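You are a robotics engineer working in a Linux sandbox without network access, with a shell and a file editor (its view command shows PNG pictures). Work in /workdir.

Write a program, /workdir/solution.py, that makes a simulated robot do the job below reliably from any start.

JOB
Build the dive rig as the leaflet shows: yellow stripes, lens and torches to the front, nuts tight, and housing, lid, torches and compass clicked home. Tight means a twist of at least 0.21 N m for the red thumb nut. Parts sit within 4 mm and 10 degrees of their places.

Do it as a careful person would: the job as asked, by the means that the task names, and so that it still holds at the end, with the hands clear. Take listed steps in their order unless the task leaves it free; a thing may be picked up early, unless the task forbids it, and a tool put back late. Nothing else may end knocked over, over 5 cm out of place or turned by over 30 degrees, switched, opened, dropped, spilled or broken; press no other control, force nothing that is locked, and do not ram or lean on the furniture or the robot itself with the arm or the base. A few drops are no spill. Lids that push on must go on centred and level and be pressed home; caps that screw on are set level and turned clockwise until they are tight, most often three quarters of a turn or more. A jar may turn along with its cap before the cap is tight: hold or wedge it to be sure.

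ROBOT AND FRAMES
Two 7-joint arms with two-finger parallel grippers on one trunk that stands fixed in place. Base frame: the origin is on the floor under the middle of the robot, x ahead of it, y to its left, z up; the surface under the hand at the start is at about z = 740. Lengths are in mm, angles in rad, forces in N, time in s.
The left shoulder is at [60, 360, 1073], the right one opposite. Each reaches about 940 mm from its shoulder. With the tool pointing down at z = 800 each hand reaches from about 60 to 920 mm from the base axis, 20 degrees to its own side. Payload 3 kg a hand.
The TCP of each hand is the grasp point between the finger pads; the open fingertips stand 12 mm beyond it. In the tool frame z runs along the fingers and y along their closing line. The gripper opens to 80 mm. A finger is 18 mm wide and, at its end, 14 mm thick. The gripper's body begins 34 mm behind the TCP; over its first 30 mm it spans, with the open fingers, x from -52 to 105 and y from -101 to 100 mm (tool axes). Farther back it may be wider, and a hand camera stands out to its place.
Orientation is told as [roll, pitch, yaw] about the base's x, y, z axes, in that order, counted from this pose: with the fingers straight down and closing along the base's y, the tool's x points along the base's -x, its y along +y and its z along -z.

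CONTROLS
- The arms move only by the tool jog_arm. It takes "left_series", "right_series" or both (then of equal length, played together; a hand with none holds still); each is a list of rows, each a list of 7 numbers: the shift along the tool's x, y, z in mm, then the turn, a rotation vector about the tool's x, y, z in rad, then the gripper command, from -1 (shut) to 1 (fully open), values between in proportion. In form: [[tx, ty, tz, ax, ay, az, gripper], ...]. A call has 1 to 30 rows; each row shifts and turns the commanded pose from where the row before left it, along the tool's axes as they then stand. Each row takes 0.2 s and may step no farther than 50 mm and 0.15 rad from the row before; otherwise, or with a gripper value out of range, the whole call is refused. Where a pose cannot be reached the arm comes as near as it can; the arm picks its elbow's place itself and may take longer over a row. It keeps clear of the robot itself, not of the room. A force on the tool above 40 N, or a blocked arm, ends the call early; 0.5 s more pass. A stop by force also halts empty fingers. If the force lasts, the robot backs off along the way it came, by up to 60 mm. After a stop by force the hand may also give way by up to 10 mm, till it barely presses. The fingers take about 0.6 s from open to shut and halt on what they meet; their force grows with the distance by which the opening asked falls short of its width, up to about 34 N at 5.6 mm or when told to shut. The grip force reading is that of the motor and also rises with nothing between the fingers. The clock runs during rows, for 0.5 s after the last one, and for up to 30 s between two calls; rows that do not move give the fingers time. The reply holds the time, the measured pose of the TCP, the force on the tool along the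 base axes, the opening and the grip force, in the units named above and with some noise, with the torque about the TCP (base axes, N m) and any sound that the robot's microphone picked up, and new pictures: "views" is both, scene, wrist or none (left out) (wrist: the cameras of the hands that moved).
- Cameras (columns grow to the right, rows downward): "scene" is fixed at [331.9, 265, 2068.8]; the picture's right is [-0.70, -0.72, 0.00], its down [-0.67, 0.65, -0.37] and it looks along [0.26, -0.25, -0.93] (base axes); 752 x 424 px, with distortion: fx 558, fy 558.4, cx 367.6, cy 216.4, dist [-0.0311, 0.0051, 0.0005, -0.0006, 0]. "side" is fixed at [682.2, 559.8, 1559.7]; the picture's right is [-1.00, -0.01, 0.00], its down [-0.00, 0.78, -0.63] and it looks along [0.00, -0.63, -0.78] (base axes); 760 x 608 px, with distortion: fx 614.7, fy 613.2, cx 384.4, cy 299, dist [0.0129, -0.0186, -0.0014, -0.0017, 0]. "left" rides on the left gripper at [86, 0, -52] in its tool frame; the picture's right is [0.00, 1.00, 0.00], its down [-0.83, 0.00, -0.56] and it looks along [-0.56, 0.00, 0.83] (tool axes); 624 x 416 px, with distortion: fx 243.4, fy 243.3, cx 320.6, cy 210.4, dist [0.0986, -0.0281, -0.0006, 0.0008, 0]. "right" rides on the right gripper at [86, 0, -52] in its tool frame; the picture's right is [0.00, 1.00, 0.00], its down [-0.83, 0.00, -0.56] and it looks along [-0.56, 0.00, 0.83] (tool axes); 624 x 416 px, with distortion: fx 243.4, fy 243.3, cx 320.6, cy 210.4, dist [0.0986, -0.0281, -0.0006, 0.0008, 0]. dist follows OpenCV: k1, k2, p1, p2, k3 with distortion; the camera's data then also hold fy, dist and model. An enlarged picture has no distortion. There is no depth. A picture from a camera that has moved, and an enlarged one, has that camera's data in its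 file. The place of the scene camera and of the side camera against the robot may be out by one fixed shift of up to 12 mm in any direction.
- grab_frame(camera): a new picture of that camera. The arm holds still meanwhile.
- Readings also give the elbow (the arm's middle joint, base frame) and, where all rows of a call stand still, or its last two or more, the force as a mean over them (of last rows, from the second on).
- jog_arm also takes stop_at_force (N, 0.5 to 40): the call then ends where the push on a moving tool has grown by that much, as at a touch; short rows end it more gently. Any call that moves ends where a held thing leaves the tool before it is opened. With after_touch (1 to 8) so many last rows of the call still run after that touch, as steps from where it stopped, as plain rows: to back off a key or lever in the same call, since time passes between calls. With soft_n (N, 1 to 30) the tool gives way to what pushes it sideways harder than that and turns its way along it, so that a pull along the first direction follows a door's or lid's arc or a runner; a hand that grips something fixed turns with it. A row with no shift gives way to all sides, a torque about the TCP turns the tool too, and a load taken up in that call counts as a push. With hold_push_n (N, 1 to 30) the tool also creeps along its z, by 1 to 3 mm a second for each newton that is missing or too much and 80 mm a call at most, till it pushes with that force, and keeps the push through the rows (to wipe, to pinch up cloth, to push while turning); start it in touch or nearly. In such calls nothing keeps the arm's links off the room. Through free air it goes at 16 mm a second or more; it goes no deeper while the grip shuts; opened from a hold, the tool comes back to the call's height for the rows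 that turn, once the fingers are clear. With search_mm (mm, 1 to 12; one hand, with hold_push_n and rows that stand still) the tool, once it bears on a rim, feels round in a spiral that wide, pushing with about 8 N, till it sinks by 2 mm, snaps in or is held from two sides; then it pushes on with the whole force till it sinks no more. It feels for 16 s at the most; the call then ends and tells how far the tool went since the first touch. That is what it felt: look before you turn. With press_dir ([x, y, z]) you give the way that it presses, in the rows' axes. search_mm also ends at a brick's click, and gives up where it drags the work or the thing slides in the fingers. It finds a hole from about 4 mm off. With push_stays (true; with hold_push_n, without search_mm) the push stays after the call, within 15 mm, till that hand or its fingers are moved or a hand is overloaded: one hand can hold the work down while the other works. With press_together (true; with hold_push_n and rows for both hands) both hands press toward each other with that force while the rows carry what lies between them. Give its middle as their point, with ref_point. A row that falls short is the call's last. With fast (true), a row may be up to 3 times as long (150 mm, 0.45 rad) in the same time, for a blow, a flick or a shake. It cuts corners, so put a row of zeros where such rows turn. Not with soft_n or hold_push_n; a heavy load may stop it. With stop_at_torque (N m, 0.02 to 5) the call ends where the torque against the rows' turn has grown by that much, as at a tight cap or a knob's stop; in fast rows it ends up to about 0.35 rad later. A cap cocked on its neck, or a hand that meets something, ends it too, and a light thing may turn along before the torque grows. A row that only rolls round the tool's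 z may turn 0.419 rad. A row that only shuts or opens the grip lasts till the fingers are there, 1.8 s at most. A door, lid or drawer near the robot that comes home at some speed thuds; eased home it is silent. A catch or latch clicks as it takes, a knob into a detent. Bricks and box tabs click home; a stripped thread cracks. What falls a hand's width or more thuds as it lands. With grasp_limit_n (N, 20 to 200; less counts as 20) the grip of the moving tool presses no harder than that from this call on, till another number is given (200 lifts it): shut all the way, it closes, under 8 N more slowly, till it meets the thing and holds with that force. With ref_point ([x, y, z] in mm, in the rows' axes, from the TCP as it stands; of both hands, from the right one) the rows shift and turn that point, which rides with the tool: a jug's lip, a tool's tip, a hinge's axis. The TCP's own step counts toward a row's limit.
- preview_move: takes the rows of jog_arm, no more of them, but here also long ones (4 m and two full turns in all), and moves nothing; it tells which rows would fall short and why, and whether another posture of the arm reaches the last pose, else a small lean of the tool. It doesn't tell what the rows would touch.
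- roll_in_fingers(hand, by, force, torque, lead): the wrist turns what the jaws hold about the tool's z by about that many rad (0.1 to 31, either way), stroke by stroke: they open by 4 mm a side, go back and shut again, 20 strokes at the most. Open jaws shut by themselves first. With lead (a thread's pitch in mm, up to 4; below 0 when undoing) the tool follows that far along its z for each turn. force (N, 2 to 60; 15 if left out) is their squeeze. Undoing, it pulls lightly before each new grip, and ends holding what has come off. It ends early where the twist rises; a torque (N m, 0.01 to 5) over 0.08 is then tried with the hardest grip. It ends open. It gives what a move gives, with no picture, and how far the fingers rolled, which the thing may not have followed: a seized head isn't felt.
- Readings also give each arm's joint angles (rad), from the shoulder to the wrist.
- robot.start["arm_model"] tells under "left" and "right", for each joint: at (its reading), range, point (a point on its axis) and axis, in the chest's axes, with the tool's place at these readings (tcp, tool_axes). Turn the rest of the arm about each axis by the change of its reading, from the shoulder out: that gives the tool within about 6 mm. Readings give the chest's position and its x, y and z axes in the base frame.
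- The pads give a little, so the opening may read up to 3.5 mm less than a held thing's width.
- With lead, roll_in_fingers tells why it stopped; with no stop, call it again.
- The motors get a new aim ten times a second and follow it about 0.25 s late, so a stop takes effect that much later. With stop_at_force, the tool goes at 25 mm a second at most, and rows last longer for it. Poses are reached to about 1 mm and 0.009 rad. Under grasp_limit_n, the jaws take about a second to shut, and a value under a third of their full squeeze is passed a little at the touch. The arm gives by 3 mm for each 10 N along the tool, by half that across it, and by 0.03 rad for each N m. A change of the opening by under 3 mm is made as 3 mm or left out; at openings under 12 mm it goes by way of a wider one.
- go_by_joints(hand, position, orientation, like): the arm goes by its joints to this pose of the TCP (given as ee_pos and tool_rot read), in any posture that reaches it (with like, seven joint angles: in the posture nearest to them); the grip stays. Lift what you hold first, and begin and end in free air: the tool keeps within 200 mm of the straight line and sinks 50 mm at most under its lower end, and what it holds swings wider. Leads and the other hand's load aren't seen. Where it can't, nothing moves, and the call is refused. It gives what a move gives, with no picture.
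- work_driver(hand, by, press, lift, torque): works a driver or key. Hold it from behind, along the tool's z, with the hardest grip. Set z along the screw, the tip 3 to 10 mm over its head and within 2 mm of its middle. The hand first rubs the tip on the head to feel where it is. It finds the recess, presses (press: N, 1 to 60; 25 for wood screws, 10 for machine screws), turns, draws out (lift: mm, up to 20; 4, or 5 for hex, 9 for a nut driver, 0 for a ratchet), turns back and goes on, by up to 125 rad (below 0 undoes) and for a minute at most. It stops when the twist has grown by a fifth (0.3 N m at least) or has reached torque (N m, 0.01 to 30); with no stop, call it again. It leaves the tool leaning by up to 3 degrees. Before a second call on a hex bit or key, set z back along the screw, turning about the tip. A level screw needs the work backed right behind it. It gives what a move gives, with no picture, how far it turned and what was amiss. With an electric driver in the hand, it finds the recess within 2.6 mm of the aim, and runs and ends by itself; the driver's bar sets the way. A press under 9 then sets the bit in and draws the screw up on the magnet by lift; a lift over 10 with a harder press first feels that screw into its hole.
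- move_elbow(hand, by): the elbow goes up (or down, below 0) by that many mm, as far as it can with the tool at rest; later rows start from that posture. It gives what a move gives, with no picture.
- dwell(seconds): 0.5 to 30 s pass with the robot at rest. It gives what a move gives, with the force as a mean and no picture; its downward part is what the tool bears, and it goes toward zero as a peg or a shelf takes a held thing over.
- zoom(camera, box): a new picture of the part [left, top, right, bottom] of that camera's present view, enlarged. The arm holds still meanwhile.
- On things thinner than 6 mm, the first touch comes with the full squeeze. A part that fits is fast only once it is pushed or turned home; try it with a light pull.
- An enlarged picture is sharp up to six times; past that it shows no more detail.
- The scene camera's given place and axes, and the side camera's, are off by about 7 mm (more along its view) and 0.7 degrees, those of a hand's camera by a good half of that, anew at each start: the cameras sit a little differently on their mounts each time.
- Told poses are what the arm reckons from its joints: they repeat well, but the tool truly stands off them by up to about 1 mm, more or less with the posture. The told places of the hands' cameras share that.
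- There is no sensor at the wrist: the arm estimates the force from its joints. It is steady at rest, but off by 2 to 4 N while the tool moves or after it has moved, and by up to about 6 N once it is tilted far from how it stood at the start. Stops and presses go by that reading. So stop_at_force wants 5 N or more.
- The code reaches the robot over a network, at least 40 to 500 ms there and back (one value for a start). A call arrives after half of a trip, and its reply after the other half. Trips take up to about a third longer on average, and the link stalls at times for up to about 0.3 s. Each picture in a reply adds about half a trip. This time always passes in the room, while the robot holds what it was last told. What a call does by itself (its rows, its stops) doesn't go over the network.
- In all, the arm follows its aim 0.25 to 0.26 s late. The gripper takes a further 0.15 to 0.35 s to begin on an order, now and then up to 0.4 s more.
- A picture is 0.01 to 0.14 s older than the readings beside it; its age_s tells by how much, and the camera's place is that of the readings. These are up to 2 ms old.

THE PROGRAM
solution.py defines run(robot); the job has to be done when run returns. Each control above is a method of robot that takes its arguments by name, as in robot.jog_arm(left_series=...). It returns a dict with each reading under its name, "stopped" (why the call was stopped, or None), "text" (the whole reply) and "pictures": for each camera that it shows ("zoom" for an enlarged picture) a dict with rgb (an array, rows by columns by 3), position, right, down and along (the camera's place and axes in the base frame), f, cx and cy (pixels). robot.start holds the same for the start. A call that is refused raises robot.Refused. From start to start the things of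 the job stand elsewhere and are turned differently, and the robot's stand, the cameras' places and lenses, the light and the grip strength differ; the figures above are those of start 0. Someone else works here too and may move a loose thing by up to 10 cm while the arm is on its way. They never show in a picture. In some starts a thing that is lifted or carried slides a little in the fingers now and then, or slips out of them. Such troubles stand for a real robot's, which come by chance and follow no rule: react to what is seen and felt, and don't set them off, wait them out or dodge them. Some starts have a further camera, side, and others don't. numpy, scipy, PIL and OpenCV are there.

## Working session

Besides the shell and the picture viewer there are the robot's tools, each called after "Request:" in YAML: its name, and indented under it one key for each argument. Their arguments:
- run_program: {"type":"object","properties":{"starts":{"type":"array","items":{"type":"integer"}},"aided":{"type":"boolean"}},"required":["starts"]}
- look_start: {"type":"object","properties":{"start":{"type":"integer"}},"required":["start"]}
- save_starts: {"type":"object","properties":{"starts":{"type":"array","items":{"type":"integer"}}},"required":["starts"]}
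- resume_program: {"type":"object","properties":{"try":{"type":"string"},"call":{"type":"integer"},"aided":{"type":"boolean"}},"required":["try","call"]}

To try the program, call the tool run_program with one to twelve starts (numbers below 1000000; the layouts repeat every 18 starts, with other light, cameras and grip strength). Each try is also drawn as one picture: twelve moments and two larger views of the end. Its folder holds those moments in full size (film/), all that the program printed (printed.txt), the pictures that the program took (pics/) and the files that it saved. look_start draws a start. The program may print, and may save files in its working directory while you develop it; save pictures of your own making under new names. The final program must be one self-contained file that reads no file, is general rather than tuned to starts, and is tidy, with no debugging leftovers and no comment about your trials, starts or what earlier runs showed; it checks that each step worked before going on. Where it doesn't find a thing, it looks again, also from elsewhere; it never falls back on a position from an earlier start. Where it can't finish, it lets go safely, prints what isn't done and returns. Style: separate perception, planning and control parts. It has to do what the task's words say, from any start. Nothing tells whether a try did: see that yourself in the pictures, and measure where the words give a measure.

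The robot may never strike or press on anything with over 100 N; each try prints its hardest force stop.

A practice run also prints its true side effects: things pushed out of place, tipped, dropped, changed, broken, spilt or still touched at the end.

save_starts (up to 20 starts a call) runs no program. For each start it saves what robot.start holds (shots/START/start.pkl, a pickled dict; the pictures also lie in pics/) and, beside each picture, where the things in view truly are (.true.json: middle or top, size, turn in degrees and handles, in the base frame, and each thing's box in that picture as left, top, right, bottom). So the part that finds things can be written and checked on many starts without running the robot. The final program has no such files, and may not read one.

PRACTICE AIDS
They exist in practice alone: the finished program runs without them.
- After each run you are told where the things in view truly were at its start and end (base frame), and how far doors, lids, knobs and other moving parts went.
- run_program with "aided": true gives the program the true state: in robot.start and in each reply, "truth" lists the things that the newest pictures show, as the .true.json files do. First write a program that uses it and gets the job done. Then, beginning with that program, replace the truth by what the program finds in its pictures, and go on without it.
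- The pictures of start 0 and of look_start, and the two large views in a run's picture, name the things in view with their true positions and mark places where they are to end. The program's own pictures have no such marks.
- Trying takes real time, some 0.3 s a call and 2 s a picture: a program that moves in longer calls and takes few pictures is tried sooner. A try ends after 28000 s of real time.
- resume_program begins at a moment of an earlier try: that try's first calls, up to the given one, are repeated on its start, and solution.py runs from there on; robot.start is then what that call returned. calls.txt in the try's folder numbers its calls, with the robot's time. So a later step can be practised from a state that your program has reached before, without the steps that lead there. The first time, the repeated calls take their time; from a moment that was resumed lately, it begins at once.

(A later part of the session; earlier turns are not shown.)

View /workdir/tmp/m1.png

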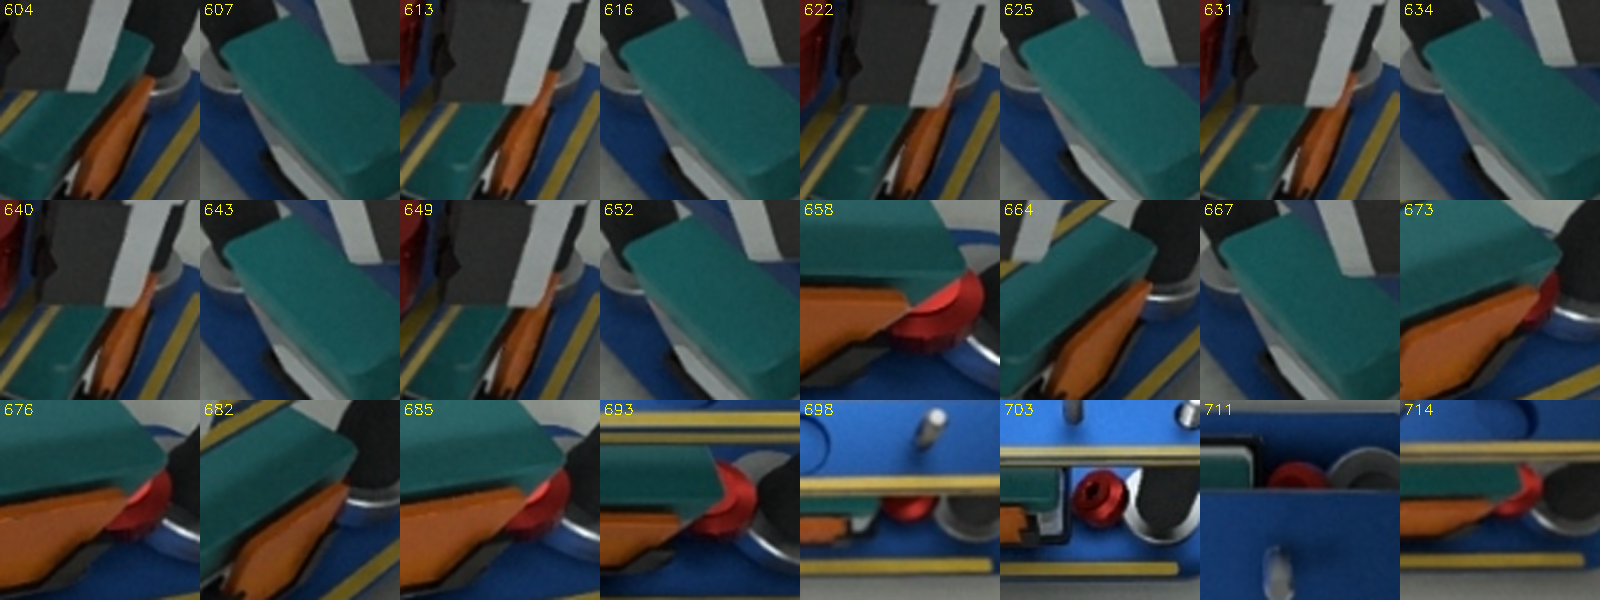

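```bash
cd /workdir; ls; wc -l src/*.py; cat src/60_job.py
```

```text
pics
runs
shots
solution.py
src
start0
tmp
    13 src/00_head.py
    81 src/10_geometry.py
   153 src/20_shapes.py
    79 src/21_parts.py
    76 src/22_hand.py
    49 src/23_kinds.py
   219 src/30_view.py
   141 src/31_fit.py
   125 src/32_find.py
   111 src/32z_tumble.py
   319 src/33_scene.py
   169 src/40_reach.py
   368 src/41_grasps.py
    42 src/42_steps.py
   189 src/50_arm.py
   566 src/60_job.py
  2700 total


# ----------------------------------------------------------------------------
# Control: moving about and looking
# ----------------------------------------------------------------------------

class Workplace:
    """Both arms and the scene that they work in."""
    SURVEY_BOX = [125, 60, 515, 320]

    def __init__(self, robot):
        self.link = Link(robot)
        self.arms = [Arm(self.link, side) for side in ("left", "right")]
        self.scene = Scene()
        self.chance = np.random.default_rng(0)

    def other(self, arm):
        return self.arms[arm is self.arms[0]]

    def travel(self, arm, goal):
        """Get the other arm out of the way, and go to the goal or to a safe height above it."""
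        other = self.other(arm)
        if other.linkage.side * other.tool[1, 3] < 380 and not self.scene.hands:
            self.park(other)
        self.cross(arm, goal)

    def cross(self, arm, goal):
        """Rise, and cross over all that is in the way; a load goes slowly and stays low."""
        start, stride, slope = (arm.tool, 28, 0.8) if arm.load else (arm.tool, 45, 0.0)
        course, length = arm.sweep(start, goal, stride)
        marks = np.linspace(0, 1, int(length / 10) + 2)
        heights = np.full(len(marks), TABLE + 200)
        if self.scene.fixtures:
            load = apply(arm.in_hand, arm.load.kind.shape.shell[::3]) if arm.load else np.zeros((0, 3))
            tools = np.array([course(mark) for mark in marks])
            heights = Relief(self.scene, [arm.load]).cruise(tools, arm.linkage, round(arm.width), load)
        if arm.load:
            heights[[0, -1]] = np.maximum(heights[[0, -1]], [start[2, 3], goal[2, 3]])
        heights = (heights - slope * np.maximum(length * np.abs(marks[:, None] - marks) - 25, 0)).max(axis=1)
        if not arm.load:
            heights = np.maximum(heights, np.interp(marks, [0, 1], [start[2, 3], goal[2, 3]]))
        if heights[0] > start[2, 3] + 2:
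            way = arm.line(raised(start, heights[0] - start[2, 3]), stride=stride)
        else:
            way = []
        for share in eased(length, stride):
            T = course(share)
            way.append(raised(T, np.interp(share, marks, heights) - T[2, 3]))
        arm.go(way)
        arm.lift_elbow()

    def park(self, arm):
        home = tool_at(420, arm.linkage.side * 400, TABLE + 320)
        self.cross(arm, home)
        easy = arm.linkage.postures(home[None])[0][0]
        if np.abs(arm.read("joint angles") - easy).max() > 0.8:
            self.link.call("go_by_joints", hand=arm.side, position=home[:3, 3].tolist(),
                           orientation=[0, 0, 0], like=easy.tolist())

    def survey(self):
        """Calibrate the cameras and find the trays and the things."""
        wide, close = [], []
        for arm in self.arms:
            for y in (330, 110):
                self.travel(arm, tool_at(610, arm.linkage.side * y, TABLE + 340, pitch=0.22))
                if arm.mount is CAMERA_MOUNT:
                    arm.calibrate()
                wide.append(arm.wide_view())
                close.append(arm.zoomed_view(self.SURVEY_BOX))
            if arm.mount is CAMERA_MOUNT:
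                raise Trouble(f"the {arm.side} camera does not show the fingers")
        if not self.scene.find_fixtures(wide):
            raise Trouble("the trays were not found")
        for views in (close, wide):
            self.scene.find(views, KINDS.values())
        middle = pose(*np.mean(self.scene.table, axis=0), TABLE)
        self.scene.lost = [Thing(kind, middle) for kind in KINDS.values() for _ in range(self.scene.missing(kind))]

    def hover(self, arm, x, y, height):
        """Bring a hand's camera over a spot of the table, or as near to it as is easy."""
        spots = np.linspace([max(x, 370), y], [520, arm.linkage.side * 250], 30)
        tools = np.array([tool_at(*spot, TABLE + height, pitch=0.25) for spot in spots])
        self.travel(arm, tools[np.argmax(arm.linkage.strain(tools, Relief(self.scene)) < 2.2)])
        if arm.asked < WIDEST:
            arm.set_fingers(WIDEST)

    def nearer_arm(self, point):
        return self.arms[bool(point[1] < 0)]

    def examine(self, kind, suspect):
        """Look closely at a suspect from all sides. Tells whether it is a thing of this kind."""
        arm, (x, y, _), views = self.nearer_arm(suspect.middle), suspect.middle, []
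        ends = suspect.view.on_plane(np.tile(suspect.pixel, (2, 1)), np.array([TABLE, suspect.top + 15]))
        box = (np.r_[ends, [suspect.middle]][:, None] + kind.shape.radius * np.r_[np.eye(3), -np.eye(3)]).reshape(-1, 3)
        for dx, dy in ((20, 90), (120, 0), (20, -90)):
            self.hover(arm, x + dx, y + dy, 230 + max(suspect.top - TABLE - 100, 0))
            views.append(arm.view_of(box))
        return self.scene.find_fallen(views, kind, suspect)

    def search(self, kind, near):
        """Look from place after place, nearest first, for a thing of this kind with any side up."""
        (low, high), examined = self.scene.table, []
        spots = list(product(self.scene.bench[0, 3] + np.array([-40, 130, 290]),
                             np.linspace(low[1] + 200, high[1] - 150, 5)))
        for spot in [near[:2] + [20, 0], *sorted(spots, key=lambda spot: norm(spot - near[:2]))]:
            arm = self.nearer_arm(spot)
            self.hover(arm, *(spot + self.chance.uniform(-20, 20, 2)), 260)
            fresh = [suspect for suspect in self.scene.suspects(arm.wide_view(), kind, near)
                     if sum(norm((suspect.middle - place)[:2]) < 40 for place in examined) < 2]
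            for suspect in fresh[:2]:
                examined.append(suspect.middle)
                if self.examine(kind, suspect):
                    return True
        return False

    def search_lost(self):
        """Look for each thing that has been lost sight of, and at the rig, which may have moved with it."""
        for base in self.scene.named("base", mounted=True) if self.scene.lost else ():
            arm = self.nearer_arm(self.scene.lost[-1].middle)
            self.hover(arm, *base.middle[:2] + self.chance.uniform([30, -40], [90, 40]), 290)
            self.follow_rig([arm.wide_view()])
        while self.scene.lost:
            thing = self.scene.lost[-1]
            if self.scene.missing(thing.kind):
                self.search(thing.kind, thing.middle)
            self.scene.lost.pop()

    def follow_rig(self, views):
        scene = self.scene
        if not (scene.follow_rig(views) or scene.follow_rig(views, 4) or scene.find_rig(views[0])):
            raise Trouble("the rig is not where it was")


# ----------------------------------------------------------------------------
# Control: taking things and setting them down
# ----------------------------------------------------------------------------

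class Handler(Workplace):
    """Moves loose things about."""
    HOVER = 70.0

    def approach(self, plan):
        """Bring the open fingers round a thing. Tells whether it was still where the plan has it."""
        arm, thing, expected = plan.arm, plan.thing, plan.grip
        self.travel(arm, raised(expected, self.HOVER))
        arm.set_fingers(plan.pick.opening + 30)
        if not self.scene.confirm_round([arm.wide_view()], thing):
            self.scene.lose(thing)
            return False
        lack = Relief(self.scene, but=[thing]).hand_lack(plan.grip, plan.pick.opening)
        TRACE("take", thing.kind.name, arm.side, bearings(plan.grip).round(2), plan.pick.opening, lack[:, 0].round(1))
        if gap_between(expected, plan.grip) > 8 or lack[:, 0].max() > 1.5:
            return False
        arm.set_fingers(plan.pick.opening)
        if not arm.feel(raised(plan.grip, 22)):
            expected = plan.grip
            if not self.scene.confirm([arm.wide_view()], thing) or gap_between(expected, plan.grip) > 5:
                thing.failed.append(expected)
                arm.go(arm.line(raised(arm.tool, self.HOVER)))
                return False
            arm.feel(plan.grip, slow=10)
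        if gap_between(arm.tool, plan.grip) > 2.5:
            raise Trouble(f"the hand met something on its way to the {thing.kind.name}")
        return True

    def take(self, plan):
        """Pick a thing up. Tells whether it was still where the plan has it."""
        arm, thing = plan.arm, plan.thing
        try:
            if not self.approach(plan):
                return False
            free = arm.push
            arm.set_fingers(arm.SHUT)
            TRACE("gripped", arm.width, (arm.tool[:3, 3] - plan.grip[:3, 3]).round(1))
            if not plan.grasp.least < arm.width < plan.grasp.width + 1.5:
                raise Trouble(f"the fingers missed the {thing.kind.name}")
        except Trouble:
            thing.failed.append(plan.grip)
            raise
        if self.other(arm).load is thing:
            self.let_go(self.other(arm), backward=True)
        held = inv(plan.grasp.tool)
        held[[0, 2], 3] = (inv(arm.tool) @ thing.pose @ plan.pick.turn)[[0, 2], 3]
        arm.load, arm.in_hand, arm.held_width = thing, held, arm.width
        if arm.follow(arm.line(raised(arm.tool, 20), stride=10), rest=0):
            raise Trouble(f"the {thing.kind.name} did not come up with the hand")
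        if free - arm.push > 8.5 and thing.kind.name != "base":
            arm.feel(plan.grip, force=20)
            self.scene.lose(thing)
            self.let_go(arm)
            raise Trouble(f"the {thing.kind.name} is caught on something")
        return True

    def let_go(self, arm, backward=False):
        arm.set_fingers(arm.width + Planner.LET_GO)
        arm.load = None
        arm.go(arm.line(arm.tool @ pose(z=-180) if backward else raised(arm.tool, self.HOVER), stride=25))

    def hand_over(self, giver, place, goals):
        """Hold a thing up and have the other hand take it, in a grasp that can bring it to a goal."""
        thing, taker = giver.load, self.other(giver)
        self.travel(giver, place.goal @ inv(giver.in_hand))
        self.see_hold(giver, [giver.wide_view(), giver.view_of(apply(thing.pose, thing.kind.shape.edge))])
        self.scene.hands, thing.failed = [Thing(KINDS["giving hand"], giver.tool)], []
        try:
            plan = Planner(self.scene, [taker], thing).transfer(goals)
            if not plan or not self.take(plan):
                raise Trouble(f"the {thing.kind.name} could not be passed from hand to hand")
            return plan
        except Trouble:
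            if giver.load:
                self.let_go(taker)
                self.park(taker)
            raise
        finally:
            self.scene.hands = []

    def see_hold(self, arm, views):
        """See how the thing sits in the fingers. Tells whether the pictures show it."""
        if not arm.holds:
            raise Trouble(f"the {arm.load.kind.name} has slipped out of the fingers")
        seen = self.scene.follow_held(views, arm.load, arm.tool)
        arm.in_hand = inv(arm.tool) @ arm.load.pose
        return seen

    def set_down(self, arm, place):
        """Lower the held thing till it touches the table, let go, and see how it has come to rest."""
        def above(height):
            return raised(place.goal @ inv(arm.in_hand), height)

        thing = arm.load
        self.travel(arm, above(25))
        self.see_hold(arm, [arm.wide_view()])
        if not arm.feel(above(10)):
            arm.feel(above(-3), slow=8)
        TRACE("set down", (thing.pose[:3, 3] - place.goal[:3, 3]).round(1), arm.push)
        if not arm.holds:
            raise Trouble(f"the {thing.kind.name} has slipped out of the fingers")
        self.let_go(arm)
        thing.pose, thing.failed = place.rest, []
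        if not self.scene.confirm([arm.wide_view()], thing) or lean(place.rest) > 0.01:
            self.scene.lose(thing)

    def empty_hand(self, arm):
        """Set aside what the hand holds, or take note that it is gone."""
        thing = arm.load
        if thing:
            arm.set_fingers(arm.SHUT)
        if thing and arm.holds:
            planner = Planner(self.scene, self.arms, thing)
            hanging = planner.rests([(TOOL_DOWN @ arm.in_hand, 0)])
            place = planner.place_held(arm, planner.stages[0]) or planner.place_held(arm, hanging)
            if not place:
                raise Trouble(f"there is no place to set the {thing.kind.name} down")
            self.set_down(arm, place)
        elif thing or arm.tool[2, 3] < TABLE + 200:
            self.scene.lose(thing)
            self.let_go(arm)

    def fetch(self, kind, goals):
        """Take up a thing of this kind in a grasp that can bring it to one of the goals."""
        for _ in range(10):
            self.search_lost()
            if not any(self.scene.named(kind.name) or self.search(kind, self.scene.bench[:3, 3]) for _ in range(3)):
                raise Missing(f"no {kind.name} was found")
            things = self.scene.named(kind.name)
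            things = [t for t in things if gap_between(t.pose, self.scene.bench) < 180] or things
            plan = (next_transfer(self.scene, self.arms, things, goals)
                    or Planner(self.scene, self.arms, things[0]).topple())
            if not plan:
                self.scene.lose(things[0])
                raise Trouble(f"there is no way to take the {kind.name}")
            TRACE("plan", plan.thing.kind.name, goals.has(plan.place.rest), round(plan.cost, 1), plan.place.drop, "w", plan.grasp.width)
            if not self.take(plan):
                continue
            if plan.hands_over:
                return self.hand_over(plan.arm, plan.place, goals)
            if goals.has(plan.place.rest):
                return plan
            self.set_down(plan.arm, plan.place)
        raise Trouble(f"the {kind.name} could not be taken")


# ----------------------------------------------------------------------------
# Control: putting the parts on the rig
# ----------------------------------------------------------------------------

class Insertion:
    """A held part on its way into its seat."""

    def __init__(self, work, plan, step):
        self.work, self.scene, self.step = work, work.scene, step
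        self.arm, self.part = plan.arm, plan.arm.load
        self.carrier = self.scene.named(step.carrier, mounted=True)[0]
        self.local = inv(self.carrier.pose) @ plan.place.goal
        self.drop = plan.place.drop

    @property
    def seat(self):
        return self.carrier.pose @ self.local

    def above(self, height):
        """The tool's pose when the part is that high over its seat."""
        return raised(self.seat, height) @ inv(self.arm.in_hand)

    @property
    def height(self):
        return self.arm.tool[2, 3] - self.above(0)[2, 3]

    def sight_past(self):
        """See the rig from before and behind it, past a part that hides it from straight above."""
        arm, bench, views = self.arm, self.scene.bench, []
        for side in (1, -1):
            self.work.travel(arm, shifted(self.above(self.step.entry + 25), side * 105 * bench[:3, 1]))
            for view in (arm.wide_view(), arm.view_of(apply(self.carrier.pose, self.carrier.kind.shape.edge))):
                view.blockers.append(self.part.body)
                views.append(view)
        self.work.follow_rig(views)

    def sight(self):
        """See both the held part and the rig in the same pictures."""
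        arm, edge = self.arm, self.part.kind.shape.edge
        views = [arm.wide_view(),
                 arm.view_of(np.r_[apply(self.part.pose, edge), apply(raised(self.seat, self.step.entry), edge)])]
        if not self.work.see_hold(arm, views):
            raise Trouble(f"the {self.step.part} is not in the fingers as it was")
        if not self.step.hides_rig:
            self.work.follow_rig(views)
        if self.carrier.kind.name != "base":
            self.scene.follow_carrier(views, self.carrier)

    def line_up(self):
        """Bring the part to just over where it enters, and see that the hand can follow it down."""
        arm, entry = self.arm, self.step.entry
        if self.step.hides_rig:
            self.sight_past()
        self.work.travel(arm, self.above(entry + 15))
        for _ in range(4):
            self.sight()
            miss = norm((self.part.pose[:3, 3] - self.seat[:3, 3])[:2])
            TRACE("miss", (self.above(0)[:2, 3] - arm.tool[:2, 3]).round(2), turn_between(arm.tool, self.above(0)).round(3), self.height)
            if self.height < entry + 10 and miss < 1.2 and norm(turn_between(arm.tool, self.above(0))) < 0.025:
                break
            if miss > 3 and self.height > entry + 10:
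                arm.go(arm.line(self.above(self.height)))
            arm.feel(self.above(entry + 6))
        goals = Goals(self.seat[None], self.seat[None], self.step.slide)
        place = Planner(self.scene, [arm], self.part, closest=0).place_held(arm, goals)
        TRACE("drop", self.drop, place and place.drop)
        if not place:
            raise Trouble(f"the {self.step.part} has slid too far in the fingers")
        self.drop = place.drop
        arm.feel(self.above(entry + 3))

    @property
    def is_down(self):
        if not self.arm.holds:
            raise Trouble(f"the {self.step.part} has slipped out of the fingers")
        return self.height < max(self.drop, self.step.thread) + 3.2

    def lower(self):
        """Lower the part in. Tells whether it went as far as it should."""
        arm, step = self.arm, self.step
        free, clicks = arm.push, self.work.link.clicks
        if not arm.feel(self.above(step.entry - 4), slow=7):
            arm.feel(self.above(self.drop if self.drop > 1.5 else -2), slow=6)
        TRACE("inserted", round(self.height, 1), arm.read("ft_force"), free)
        if not self.is_down:
            arm.feel_round()
            TRACE("felt", (arm.tool[:3, 3] - self.above(0)[:3, 3]).round(1), arm.read("ft_force"))
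        if not self.is_down:
            return False
        for force in (30, 36) if step.clicks else ():
            if self.work.link.clicks == clicks:
                arm.press(force, free)
        return not step.clicks or self.work.link.clicks > clicks

    def carry_out(self):
        """Put the part in and let go of it."""
        for _ in range(3):
            self.line_up()
            if self.lower():
                self.arm.set_fingers(self.arm.width + Planner.LET_GO)
                self.arm.load, self.part.pose = None, raised(self.seat, self.step.thread)
                return
            self.arm.feel(self.above(self.step.entry + 15))
        raise Trouble(f"the {self.step.part} does not go in")


class Screwing:
    """A nut on its way down its post. Each stroke is centred on it anew, or it would walk the rig round."""
    HOLD, LEAD = 18.5, 1.25

    def __init__(self, scene, arm, nut, seat):
        self.scene, self.arm, self.nut, self.level = scene, arm, nut, seat[2, 3]

    def centre(self, views):
        """Take a further picture, and bring the open fingers round the nut's axis."""
        arm = self.arm
        views.append(arm.wide_view())
        self.scene.follow_nut(views, self.nut)
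        goal = tool_at(*self.nut.pose[:2, 3], self.level + self.HOLD, bearings(arm.tool)[3])
        if gap_between(arm.tool, goal) > 10 and arm.feel(goal, slow=10):
            raise Trouble("the fingers do not get round the nut")
        arm.follow([goal], rest=0)

    def stroke(self, opening, push, angle, stride, torque):
        """Take a new hold on the nut and turn it. Tells whether its twist stopped the turn."""
        arm, views = self.arm, []
        arm.set_fingers(36)
        self.centre(views)
        room = arm.linkage.roll_room(arm.read("joint angles")) - 0.35
        if room < angle:
            arm.roll(room - angle)
            self.centre(views)
        arm.set_fingers(opening)
        if not 25 < arm.width < 32:
            raise Trouble("the nut is not between the fingers")
        arm.follow([raised(arm.tool, -push)], rest=0)
        stopped = arm.roll(angle, stride, stop_at_torque=torque)
        TRACE("stroke", angle, bool(stopped), arm.read("wrist_torque"), arm.read("ft_force"), arm.width)
        return bool(stopped)

    def tighten(self):
        return self.stroke(self.arm.SHUT, 4, 0.8, 0.05, 0.38)

    def carry_out(self):
        """Spin the nut down with a light grip, and tighten it with the hardest till it holds twice."""
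        expected = (self.nut.pose[2, 3] - self.level) / self.LEAD * 2 * pi
        for left in np.arange(expected, -30, -5):
            stopped = self.stroke(28, 1, 5, 0.41, 0.45 if left > 13 else 0.25)
            self.nut.pose[2, 3] = self.level + max(left - 5, 0) * self.LEAD / (2 * pi)
            if (stopped or left < 0) and self.tighten() and self.tighten():
                self.arm.set_fingers(40)
                return
        raise Trouble("the nut does not get tight")


class Builder(Handler):
    """Builds the rig step by step, with one arm at a time."""

    def __init__(self, robot):
        super().__init__(robot)
        self.done, self.clicked = {}, set()

    def place_base(self):
        kind, bench = KINDS["base"], self.scene.bench
        self.search_lost()
        if not any(kind.is_at(t.pose, bench, 10, 0.1) for t in self.scene.named("base")):
            plan = self.fetch(kind, Goals(bench[None], bench[None], most_tilt=0.63))
            self.set_down(plan.arm, plan.place)
        for base in self.scene.named("base"):
            base.mounted = kind.is_at(base.pose, bench, 10, 0.1)
        if not self.scene.named("base", mounted=True):
            raise Trouble("the base does not stand where it was put")

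    def seat(self, step):
        return self.scene.named(step.carrier, mounted=True)[0].pose @ step.seat

    def inspect(self, arm, part, step):
        """See, from the front, that a part is home."""
        def home(T):
            return T is not None and gap_between(T, self.seat(step)) < 3 + 2 * step.clicks and lean(T) < 0.1

        self.travel(arm, tool_at(*part.middle + 70 * UP))
        views = [arm.wide_view(), arm.view_of(apply(part.pose, part.kind.shape.edge))]
        seen = self.scene.over_seat(views, part, self.seat(step), step.entry)
        if not home(seen) and self.scene.follow_rig(views):
            seen = self.scene.over_seat(views, part, self.seat(step), step.entry)
        part.mounted = home(seen)
        if not part.mounted:
            self.scene.lose(part)
            raise Trouble(f"the {step.part} is not home")
        part.pose, self.done[step] = self.seat(step), part

    def in_seat(self, step):
        """A part that is already in its seat without having been checked there, or None."""
        kind, goal = KINDS[step.part], raised(self.seat(step), step.thread / 2)
        return next((thing for thing in self.scene.named(step.part) if step.clicks == (step in self.clicked)
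                     and kind.is_at(thing.pose, goal, 3 + step.thread / 2, 0.15)), None)

    def mount(self, step):
        self.search_lost()
        part = self.in_seat(step)
        if part:
            arm = self.nearer_arm(part.middle)
            self.travel(arm, tool_at(*part.middle + 50 * UP))
        else:
            self.clicked.discard(step)
            plan = self.fetch(KINDS[step.part], step.goals(self.seat(step)))
            part, arm = plan.thing, plan.arm
            Insertion(self, plan, step).carry_out()
            if step.clicks:
                self.clicked.add(step)
        if step.thread:
            try:
                Screwing(self.scene, arm, part, self.seat(step)).carry_out()
            except Trouble:
                self.scene.lose(part)
                raise
        arm.go(arm.line(raised(arm.tool, 45), stride=25))
        self.inspect(arm, part, step)

    def review(self):
        """See that the parts on top, which nothing holds down, are all still home."""
        for step in STEPS:
            if step.carrier == "bar":
                self.inspect(self.arms[1], self.done.pop(step), step)

    def persist(self, action, *arguments):
        """Try an action till it works, with empty hands each time."""
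        for tries in range(8):
            try:
                for arm in self.arms if tries else ():
                    self.empty_hand(arm)
                return action(*arguments)
            except Missing:
                raise
            except Trouble as trouble:
                TRACE("TROUBLE", trouble)
                CHECKPOINT(self, None)
                print(f"Trying again: {trouble}.")
                last = trouble
        raise last

    def mount_all(self):
        for step in STEPS:
            if step not in self.done:
                CHECKPOINT(self, f"{STEPS.index(step)}_{step.part}")
                self.persist(self.mount, step)

    def build(self):
        if not self.scene.fixtures:
            self.persist(self.survey)
        CHECKPOINT(self, "base")
        if not self.scene.named("base", mounted=True):
            self.persist(self.place_base)
        for _ in range(3):
            self.mount_all()
            CHECKPOINT(self, "end")
            with suppress(Trouble):
                return self.review()
        self.mount_all()

    def withdraw(self):
        """Let go of everything and take the hands away."""
        for arm in self.arms:
            for action in (self.empty_hand, self.empty_hand, self.park):
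                with suppress(Trouble):
                    action(arm)

    def not_done(self):
        names = [step.part for step in STEPS if step not in self.done]
        return names if self.scene.named("base", mounted=True) else ["base"] + names


def run(robot):
    builder = Builder(robot)
    try:
        builder.build()
    except Trouble as trouble:
        print(f"Stopping: {trouble}.")
    finally:
        builder.withdraw()
    missing = builder.not_done()
    print(f"Not done: {', '.join(missing)}." if missing else "The rig is built.")
```

```bash
cd /workdir; cat src/50_arm.py; cat src/40_reach.py
```

```text
# ----------------------------------------------------------------------------
# Control: one arm
# ----------------------------------------------------------------------------

class Trouble(Exception):
    """Something did not go as planned."""


class Missing(Trouble):
    """A thing is nowhere to be seen."""


class Link:
    """The robot and its newest readings."""

    def __init__(self, robot):
        self.robot, self.reading = robot, robot.start
        self.clicks = 0

    def call(self, control, **arguments):
        try:
            reply = getattr(self.robot, control)(**arguments)
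        except self.robot.Refused as refusal:
            raise Trouble(f"{control} was refused: {refusal}") from None
        if "left_ee_pos" in reply:
            self.reading = reply
        self.clicks += any(line.startswith("heard") and ("snap" in line or "click" in line)
                           for line in reply["text"].splitlines())
        return reply


def eased(length, stride, ramp_rows=3):
    """Shares of a way, row by row, that start and end gently with no row over the stride."""
    for count in range(1, 1000):
        steps = np.minimum(np.minimum(np.arange(count) + 1, count - np.arange(count)), ramp_rows)
        if steps.sum() * stride / ramp_rows >= length:
            return np.cumsum(steps) / steps.sum()


class Arm:
    """An arm with its gripper and its camera."""
    SHUT = 0.0
    FINGER_BOX = [135, 235, 505, 415]

    def __init__(self, link, side):
        self.link, self.side = link, side
        start = link.reading
        chest = pose(*start["chest position"])
        chest[:3, :3] = np.transpose(start["chest axes"])
        self.linkage = Linkage(start["arm_model"][side], chest)
        self.asked = float(WIDEST)
        self.mount, self.grey = CAMERA_MOUNT, None
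        self.load = self.in_hand = self.held_width = None

    def read(self, name):
        return np.array(self.link.reading[f"{self.side}_{name}"])

    @property
    def tool(self):
        return tool_at(*self.read("ee_pos"), *self.read("tool_rot")[::-1])

    @property
    def width(self):
        return float(self.read("width"))

    @property
    def push(self):
        """The upward force on the tool."""
        return float(self.read("ft_force")[2])

    @property
    def holds(self):
        """Whether the fingers still have something between them."""
        return self.width > max(self.held_width - 6, 1.0)

    def jog(self, steps, **options):
        """Play these shifts and turns, a row each. Tells why the arm stopped, if it did."""
        rows = [[*np.round(step, 5).tolist(), self.asked / 40 - 1] for step in steps]
        stopped = None
        while rows and not stopped:
            count = 30 if len(rows) <= 30 or len(rows) > 33 else 26
            stopped = self.link.call("jog_arm", **{f"{self.side}_series": rows[:count]}, **options)["stopped"]
            rows = rows[count:]
        self.carry_along()
        return stopped

    def follow(self, way, rest=1, **options):
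        """Lead the tool through these poses."""
        moves = [inv(A) @ B for A, B in zip([self.tool] + way, way)] + [np.eye(4)] * rest
        return self.jog([np.r_[D[:3, 3], turn_between(np.eye(4), D)] for D in moves], **options)

    def roll(self, angle, stride=0.41, **options):
        """Turn the tool about its own axis; seen from above, a positive angle is clockwise."""
        turns = np.diff(np.r_[0, eased(abs(angle), stride, 2)]) * angle
        return self.jog([[0, 0, 0, 0, 0, turn] for turn in turns], **options)

    def carry_along(self):
        if self.load:
            self.load.pose = self.tool @ self.in_hand

    def line(self, goal, start=None, stride=40.0):
        start = self.tool if start is None else start
        length = max(gap_between(start, goal), stride * norm(turn_between(start, goal)) / 0.1)
        return [blend(start, goal, share) for share in eased(length, stride)]

    def sweep(self, start, goal, stride):
        """A straight way, as a function of its share, on which the wrist turns within its range."""
        a, b = bearings(start), bearings(goal)
        b[3] = a[3] + self.linkage.turn_to(start, self.read("joint angles"), goal)
        length = max(norm(b[:3] - a[:3]), (abs(b[3] - a[3]) + norm(b[4:] - a[4:])) * stride / 0.135)
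        return (lambda share: from_bearings(a + share * (b - a))), length

    def go(self, way):
        """Move through free air."""
        def arrived():
            return gap_between(self.tool, way[-1]) < 4 and norm(turn_between(self.tool, way[-1])) < 0.04

        stopped = self.follow(way)
        if not stopped and not arrived() and gap_between(self.tool, way[-1]) < 20:
            stopped = self.follow(self.line(way[-1]))
        if stopped or not arrived():
            raise Trouble(f"the {self.side} arm did not get through ({stopped})")

    def lift_elbow(self):
        """Bring the elbow back over the arm if it has crept to one side."""
        off = self.linkage.elbow(self.tool) - self.read("elbow")
        if norm(off) > 70 and off[2] > 4:
            before = self.read("elbow")
            self.link.call("move_elbow", hand=self.side, by=float(off[2]))
            TRACE("elbow", before, off.round(), self.read("elbow"))

    def feel(self, goal, force=9.0, slow=0.0):
        """Move straight till a touch, slowly over the last bit. Tells whether it touched."""
        start, length = self.tool, gap_between(self.tool, goal)
        brisk = max(1 - slow / max(length, 0.1), 0.0)
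        count = int(max(brisk * length / 8, norm(turn_between(start, goal)) / 0.03)) + 1
        shares = np.r_[np.linspace(0, brisk, count + 1)[1:] if brisk else [],
                       np.linspace(brisk, 1, int(min(slow, length) / 1.2) + 2)[1:] if slow else []]
        return bool(self.follow([blend(start, goal, share) for share in shares], stop_at_force=force))

    def feel_round(self, force=12.0, reach=3.0):
        """From a touch on a rim, feel round in a spiral for the opening and push down into it."""
        self.follow([], rest=2, hold_push_n=force, search_mm=reach, press_dir=(-self.tool[2, :3]).round(4).tolist())

    def press(self, force, free):
        """Push down with this force over the free reading, then ease off."""
        self.feel(raised(self.tool, -0.55 * force), float(np.clip(force - self.push + free, 5, 40)), slow=20)
        TRACE("pressed", self.read("ft_force"), self.link.clicks)
        for _ in range(3):
            if self.push - free > 6:
                self.follow([raised(self.tool, 0.4 * (self.push - free))], rest=2)

    def set_fingers(self, opening):
        self.asked = float(np.clip(opening, self.SHUT, WIDEST))
        self.follow([], rest=2)

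    def view(self, picture):
        view = View(picture, self.tool @ self.mount, self.grey)
        view.blockers = [(finger_shape(round(self.width)), self.tool)]
        return view

    def wide_view(self):
        return self.view(self.link.call("grab_frame", camera=self.side)["pictures"][self.side])

    def zoomed_view(self, box):
        return self.view(self.link.call("zoom", camera=self.side, box=box)["pictures"]["zoom"])

    def view_of(self, points):
        """An enlarged view that takes in these points."""
        local = apply(inv(self.tool @ self.mount), points)
        uv = np.clip(local[:, :2] / np.maximum(local[:, 2:], 20) * 243 + [312, 208], 0, [624, 416])
        size = np.clip((np.ptp(uv, axis=0) / [3, 2]).max() * 1.1 + 15, 60, 208) * np.array([3, 2])
        corner = np.clip((uv.min(axis=0) + uv.max(axis=0) - size) / 2, 0, [624, 416] - size)
        return self.zoomed_view(np.r_[corner, corner + size].astype(int).tolist())

    def calibrate(self):
        """Learn how the camera sits and how it shows the table. Tells whether that worked."""
        shots = []
        for opening in (60, 20):
            self.set_fingers(opening)
            picture = self.link.call("zoom", camera=self.side, box=self.FINGER_BOX)["pictures"]["zoom"]
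            shots.append((View(picture), (opening + self.width) / 2))
        self.set_fingers(WIDEST)
        self.grey = np.median(self.wide_view().rgb[20:110, 200:420], axis=(0, 1))
        mount = camera_mount(shots)
        self.mount = self.mount if mount is None else mount
        return mount is not None


# ----------------------------------------------------------------------------
# Planning: what an arm reaches, and what the hand would touch
# ----------------------------------------------------------------------------

class Linkage:
    """An arm's joints, for telling which tool poses it reaches with the elbow up."""

    def __init__(self, model, chest):
        self.rest = np.array(model["at"])
        self.low, self.high = np.array(model["range"]).T
        self.points = apply(chest, model["point"])
        self.axes = unit(np.array(model["axis"]) @ chest[:3, :3].T)
        self.tcp = apply(chest, model["tcp"])
        self.tool_axes = np.array(model["tool_axes"]) @ chest[:3, :3].T
        self.side = np.sign(self.points[0, 1])
        self.roll_sign = np.sign(self.axes[6] @ self.tool_axes[2])

    def _chain(self, angles):
        """The tool's place and axes, and each joint's axis and point, for many postures."""
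        R, shift, axes, points = np.tile(np.eye(3), (len(angles), 1, 1)), 0.0, [], []
        for k, turn in enumerate((angles - self.rest).T):
            axes.append(R @ self.axes[k])
            points.append(R @ self.points[k] + shift)
            R = R @ Rotation.from_rotvec(turn[:, None] * self.axes[k]).as_matrix()
            shift = points[-1] - R @ self.points[k]
        return R @ self.tcp + shift, R @ self.tool_axes.T, np.stack(axes, 1), np.stack(points, 1)

    def postures(self, tools):
        """Joint angles for each tool pose, and by how many mm they miss it."""
        angles = np.tile(self.rest * [1, 1, 0, 1, 0, 1, 1], (len(tools), 1))
        freedom = np.array([1, 1, 0.15, 1, 1, 1, 0])
        for _ in range(22):
            tcp, R, axes, points = self._chain(angles)
            miss = np.c_[tools[:, :3, 3] - tcp, 200 * (tools[:, :3, 2] - R[:, :, 2])]
            J = np.concatenate([np.cross(axes, tcp[:, None] - points),
                                200 * np.cross(axes, R[:, None, :, 2])], axis=2) * freedom[:, None]
            step = np.linalg.solve(J @ J.swapaxes(1, 2) + 100 * np.eye(7), J @ miss[..., None])[..., 0]
            angles = angles + freedom * step / np.maximum(np.abs(step).max(axis=1, keepdims=True) / 0.3, 1)
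        roll = np.arctan2((tools[:, :3, 0] * R[:, :, 1]).sum(axis=1), (tools[:, :3, 0] * R[:, :, 0]).sum(axis=1))
        middle = (self.low[6] + self.high[6]) / 2
        angles[:, 6] = middle + wrap(angles[:, 6] + self.roll_sign * roll - middle)
        return angles, norm(miss, axis=1)

    def elbow(self, tool):
        return self._chain(self.postures(tool[None])[0])[3][0, 3]

    def balls(self, angles):
        """The middles of balls that take in the forearm and the wrist, which bulges to one side."""
        _, _, axes, points = self._chain(angles)
        back, aside = np.array([[0, 0], [0, 75], [70, 70], [140, 50], [210, 0], [280, 0], [384, 0]]).T[..., None]
        return points[:, None, 5] + self.side * back * axes[:, None, 4] + aside * axes[:, None, 5]

    def strain(self, tools, relief):
        """A cost for each tool pose: 0 where it is easy, infinite where it is out of reach."""
        angles, miss = self.postures(tools)
        margin = np.minimum(angles - self.low, self.high - angles).min(axis=1)
        balls = self.balls(angles)
        beside = np.minimum(balls[..., 1].min(axis=1) - relief.BALL, (tools[:, 1] @ hand_corners().T).min(axis=1))
        room = np.minimum(beside - relief.wall, -relief.ball_lack(balls))
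        across = -self.side * tools[:, 1, 3]
        cost = (2 * ramp(angles[:, 3], 1.1, 0.65) + 2 * ramp(margin, 0.5, 0.15) + ramp(across, -100, 200)
                + 2 * ramp(room, 60, 15))
        return np.where((miss < 1) & (angles[:, 3] > 0.65) & (margin > 0.15) & (across < 200) & (room > 15),
                        cost, np.inf)

    def roll_room(self, angles):
        """How far the tool can still turn about its own axis in the positive sense."""
        return self.high[6] - angles[6] if self.roll_sign > 0 else angles[6] - self.low[6]

    def turn_to(self, start, angles, goal):
        """The change of yaw from one tool pose to another that keeps the wrist in its range."""
        bearing = [np.arctan2(*(T[:2, 3] - self.points[0, :2])[::-1]) for T in (start, goal)]
        wrist = self.postures(goal[None])[0][0, 6] - angles[6]
        likely = bearing[1] - bearing[0] + np.sign(self.axes[6, 2]) * wrist
        return likely + wrap(bearings(goal)[3] - bearings(start)[3] - likely)


def tool_at(x, y, z, yaw=0.0, pitch=0.0, roll=0.0):
    return pose(x, y, z, yaw, pitch, roll) @ TOOL_DOWN


def tilt(tools):
    """How far tools lean from pointing straight down."""
    return np.arccos(np.clip(-tools[..., 2, 2], -1, 1))


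def bearings(tool):
    """A tool's place, its yaw if it were put upright, and the turns about x and y that lean it."""
    swing = unit(np.cross(-UP, tool[:3, 2])) * tilt(tool)
    return np.r_[tool[:3, 3], heading(twist(np.r_[0, 0, 0, -swing]) @ tool @ TOOL_DOWN), swing[:2]]


def from_bearings(numbers):
    return nudged(tool_at(*numbers[:4]), np.r_[0, 0, 0, numbers[4:], 0])


class Relief:
    """The height of what stands on the table, on a grid of millimetres.

    Each layer has a wider margin round things than the one before. The hand
    comes and goes straight up and down, so it is clear where it is above them.
    """
    CORNER, SIZE = np.array([150, -850]), np.array([1000, 1700])
    CLUTTER, BALL = 85.0, 65.0

    def __init__(self, scene, but=(), closest=1.5):
        margins = (closest, 3, 6, 12)
        top = np.zeros(self.SIZE, np.float32)
        for shape, T in scene.bodies(but) + [f.body for f in scene.fixtures]:
            points = apply(T, shape.skin)
            points = points[points[:, 2] > TABLE + TRAY_FLOOR + 0.5]
            np.maximum.at(top, self.cells(points), points[:, 2])
        top = cv2.morphologyEx(top, cv2.MORPH_CLOSE, np.ones((5, 5), np.uint8))
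        self.layers = []
        for before, margin in zip((0,) + margins, margins):
            width = 2 * (int(margin + 0.5) - int(before + 0.5)) + 1
            top = cv2.dilate(top, cv2.getStructuringElement(cv2.MORPH_ELLIPSE, (width, width)))
            self.layers.append(top + margin / 2)
        self.floor = np.full(self.SIZE, TABLE, np.float32)
        sides = []
        for tray in scene.fixtures[:2]:
            rim = apply(tray.pose, np.c_[outline(tray.kind.shape.high[:2], 0, 1)[0], np.zeros(8)])
            cv2.fillConvexPoly(self.floor, np.int32(self.cells(rim))[::-1].T.copy(), TABLE + TRAY_FLOOR)
            sides.extend(self.cells(rim)[1])
        for beyond in (np.s_[:, :min(sides) - 15], np.s_[:, max(sides) + 15:]):
            for layer in self.layers[2:]:
                layer[beyond] = np.maximum(layer[beyond], TABLE + self.CLUTTER)
        self.wall = scene.table[0][1]

    @cached_property
    def ball_heights(self):
        """How low the middle of a ball can come, on a grid of centimetres."""
        coarse = np.maximum(self.layers[-1], TABLE).reshape(-1, 10, self.SIZE[1] // 10, 10).max(axis=(1, 3))
        rise = self.BALL ** 2 - 100.0 * (np.mgrid[-6:7, -6:7] ** 2).sum(axis=0)
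        return grey_dilation(coarse, footprint=rise > 0, structure=np.sqrt(np.maximum(rise, 0)))

    def ball_lack(self, balls):
        """How far each row of balls would have to rise to be clear."""
        x, y = self.cells(balls.reshape(-1, 3))
        return (self.ball_heights[x // 10, y // 10].reshape(balls.shape[:2]) - balls[..., 2]).max(axis=1)

    def cells(self, points):
        return tuple(np.clip(np.rint(points[:, :2] - self.CORNER).astype(int), 0, self.SIZE - 1).T)

    def lack(self, points, over_floor):
        """For each layer, how far these points would have to rise to be clear."""
        cells = self.cells(points)
        floor = (self.floor[cells] + over_floor - points[:, 2]).max()
        return np.array([max((layer[cells] - points[:, 2]).max(), floor) for layer in self.layers])

    def hand_lack(self, tool, opening):
        """The lack of the fingers and that of the rest of the hand."""
        return np.array([self.lack(apply(tool, finger_points(opening)), 1.0),
                         self.lack(apply(tool, hand_points()), 6.0)])

    @staticmethod
    def crowding(lack):
        """The cost of the margins that the hand does not keep."""
        weights = np.array([[np.inf, 2.0, 0.8, 0.3], [np.inf, 4.0, 1.5, 0.6]])
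        return float(weights[lack > 1e-3].sum())

    def cruise(self, way, linkage, opening, load):
        """The least heights of the TCP at which arm, hand and load pass over things along a way."""
        points = np.concatenate([finger_points(opening)[::3], hand_points()[::2], load])
        lack = np.maximum([self.lack(apply(T, points), 15.0)[-1] for T in way],
                          self.ball_lack(linkage.balls(linkage.postures(way)[0])))
        return way[:, 2, 3] + lack + 12
```

```bash
cd /workdir; cp -r src tmp/src_028; ls runs | tail -12; cat tmp/t51.py; cat tmp/t52.py; cat tmp/build.py; cat tmp/x_fuzz.py; cat tmp/x1.py | tail -3
```

```text
027_start36
027_start37
027_start40
027_start43
028_start21
028_start38
028_start39
028_start41
028_start42
028_start43
028_start44
028_start45
from dev import *
R=Run(sys.argv[1]); h=sys.argv[2]; st=R.start
chest=np.eye(4); chest[:3,:3]=np.array(st['chest axes']).T; chest[:3,3]=st['chest position']; L=Linkage(st['arm_model'][h],chest)
np.set_printoptions(precision=2,suppress=True,linewidth=200)
if len(sys.argv)<6: print(L.low,L.high)
for n in range(int(sys.argv[3])-1,int(sys.argv[4])):
    name,k,r=R.log[n]
    if 'left_ee_pos' not in r or not (k.get('hand')==h or h+'_series' in k): continue
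    T=meas(r,h); a=np.array(r[h+'_joint angles']); rows=np.array(k.get(h+'_series',[[1]*7]))
    if not rows[:,:6].any(): continue
    print(n+1,name[:4],len(rows),bearings(T)[:3].round(),bearings(T)[3:],a,np.round(r[h+'_elbow']),(L.elbow(T)-r[h+'_elbow']).round())
from dev import *
for d in sorted(glob.glob('/workdir/runs/02[3468]_*')):
    if not os.path.exists(d+'/log.pkl'): continue
    st,log,_=pickle.load(open(d+'/log.pkl','rb')); out=[]
    for h in('left','right'):
        A=np.array([r[h+'_joint angles'] for n,k,r in log if 'left_ee_pos' in r]); E=np.array([r[h+'_elbow'] for n,k,r in log if 'left_ee_pos' in r]); w=np.abs(A[:,2])
        out.append('%s j1 %.1f j3 %.1f j5 %.1f ey %.0f ups>1.0:%d >1.3:%d'%(h[0],np.abs(A[:,0]).max(),w.max(),np.abs(A[:,4]).max(),np.abs(E[:,1]).max(),((w[1:]>1)&(w[:-1]<=1)).sum(),((w[1:]>1.3)&(w[:-1]<=1.3)).sum()))
    print(d[14:],' | '.join(out),'gbj',sum(n=='go_by_joints' for n,k,r in log))
"""python tmp/build.py [stop=NAME] [resume=RUN:NAME] | final"""
import glob,sys,pickle,re
src=''.join(open(f).read() for f in sorted(glob.glob('/workdir/src/*.py')))
o=dict(a.split('=') for a in sys.argv[1:] if '=' in a)
if 'final' in sys.argv:
    src=re.sub(r'(?m)^ *(TRACE|CHECKPOINT)\(.*\n','',src)
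else:
    st=None
    if 'resume' in o:
        d,n=o['resume'].split(':'); s=pickle.load(open(f'/workdir/runs/{d}/states.pkl','rb'))[n]; st=pickle.dumps(s); print('resume at call',s['calls'])
    src+=open('/workdir/tmp/hooks.py').read()+(open('/workdir/tmp/'+o['extra']).read() if 'extra' in o else '')+f'STOP={o.get("stop")!r}\nRESUME={st!r}\n'
compile(src,'solution.py','exec'); open('/workdir/solution.py','w').write(src)
# development only: open the fingers at a random moment of a carry, at most once for each part
_go = Arm.go; _dropped = set(); _rng = []
def _go2(self, way):
    if not _rng: _rng.append(np.random.default_rng(int(abs(_START[0]['left_ee_pos'][1] * 1000 + _START[0]['right_ee_pos'][0] * 10)) + SEED))
    t = self.load; rng = _rng[0]
    key = t and (t.kind.name, sum(x.mounted for x in _B[0].scene.things))
    if not t or key in _dropped or len(way) < 6: return _go(self, way)
    _dropped.add(key)
    if rng.random() > CHANCE.get(t.kind.name, CHANCE['']): return _go(self, way)
    k = 1 + int((len(way) - 4) * rng.random() ** 1.5)
    self.follow(way[:k], rest=0); self.asked = self.width + 6; TRACE('DROPPED', t.kind.name, t.pose[:3, 3].round())
    self.follow(way[k:k + 4])
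    raise Trouble('dropped on purpose')
Arm.go = _go2
_B = []; _init = Builder.__init__
def _init2(self, robot): _init(self, robot); _B.append(self)
Builder.__init__ = _init2
def _init2(self, robot): _init(self, robot); _B.append(self)
Builder.__init__ = _init2
SEED=11; CHANCE={'':0.22,'camera':0.6,'housing':0.5,'filter':0.5,'base':0.1,'weight':0.1,'grip':0.12,'float':0.12,'nut':0.15}
```

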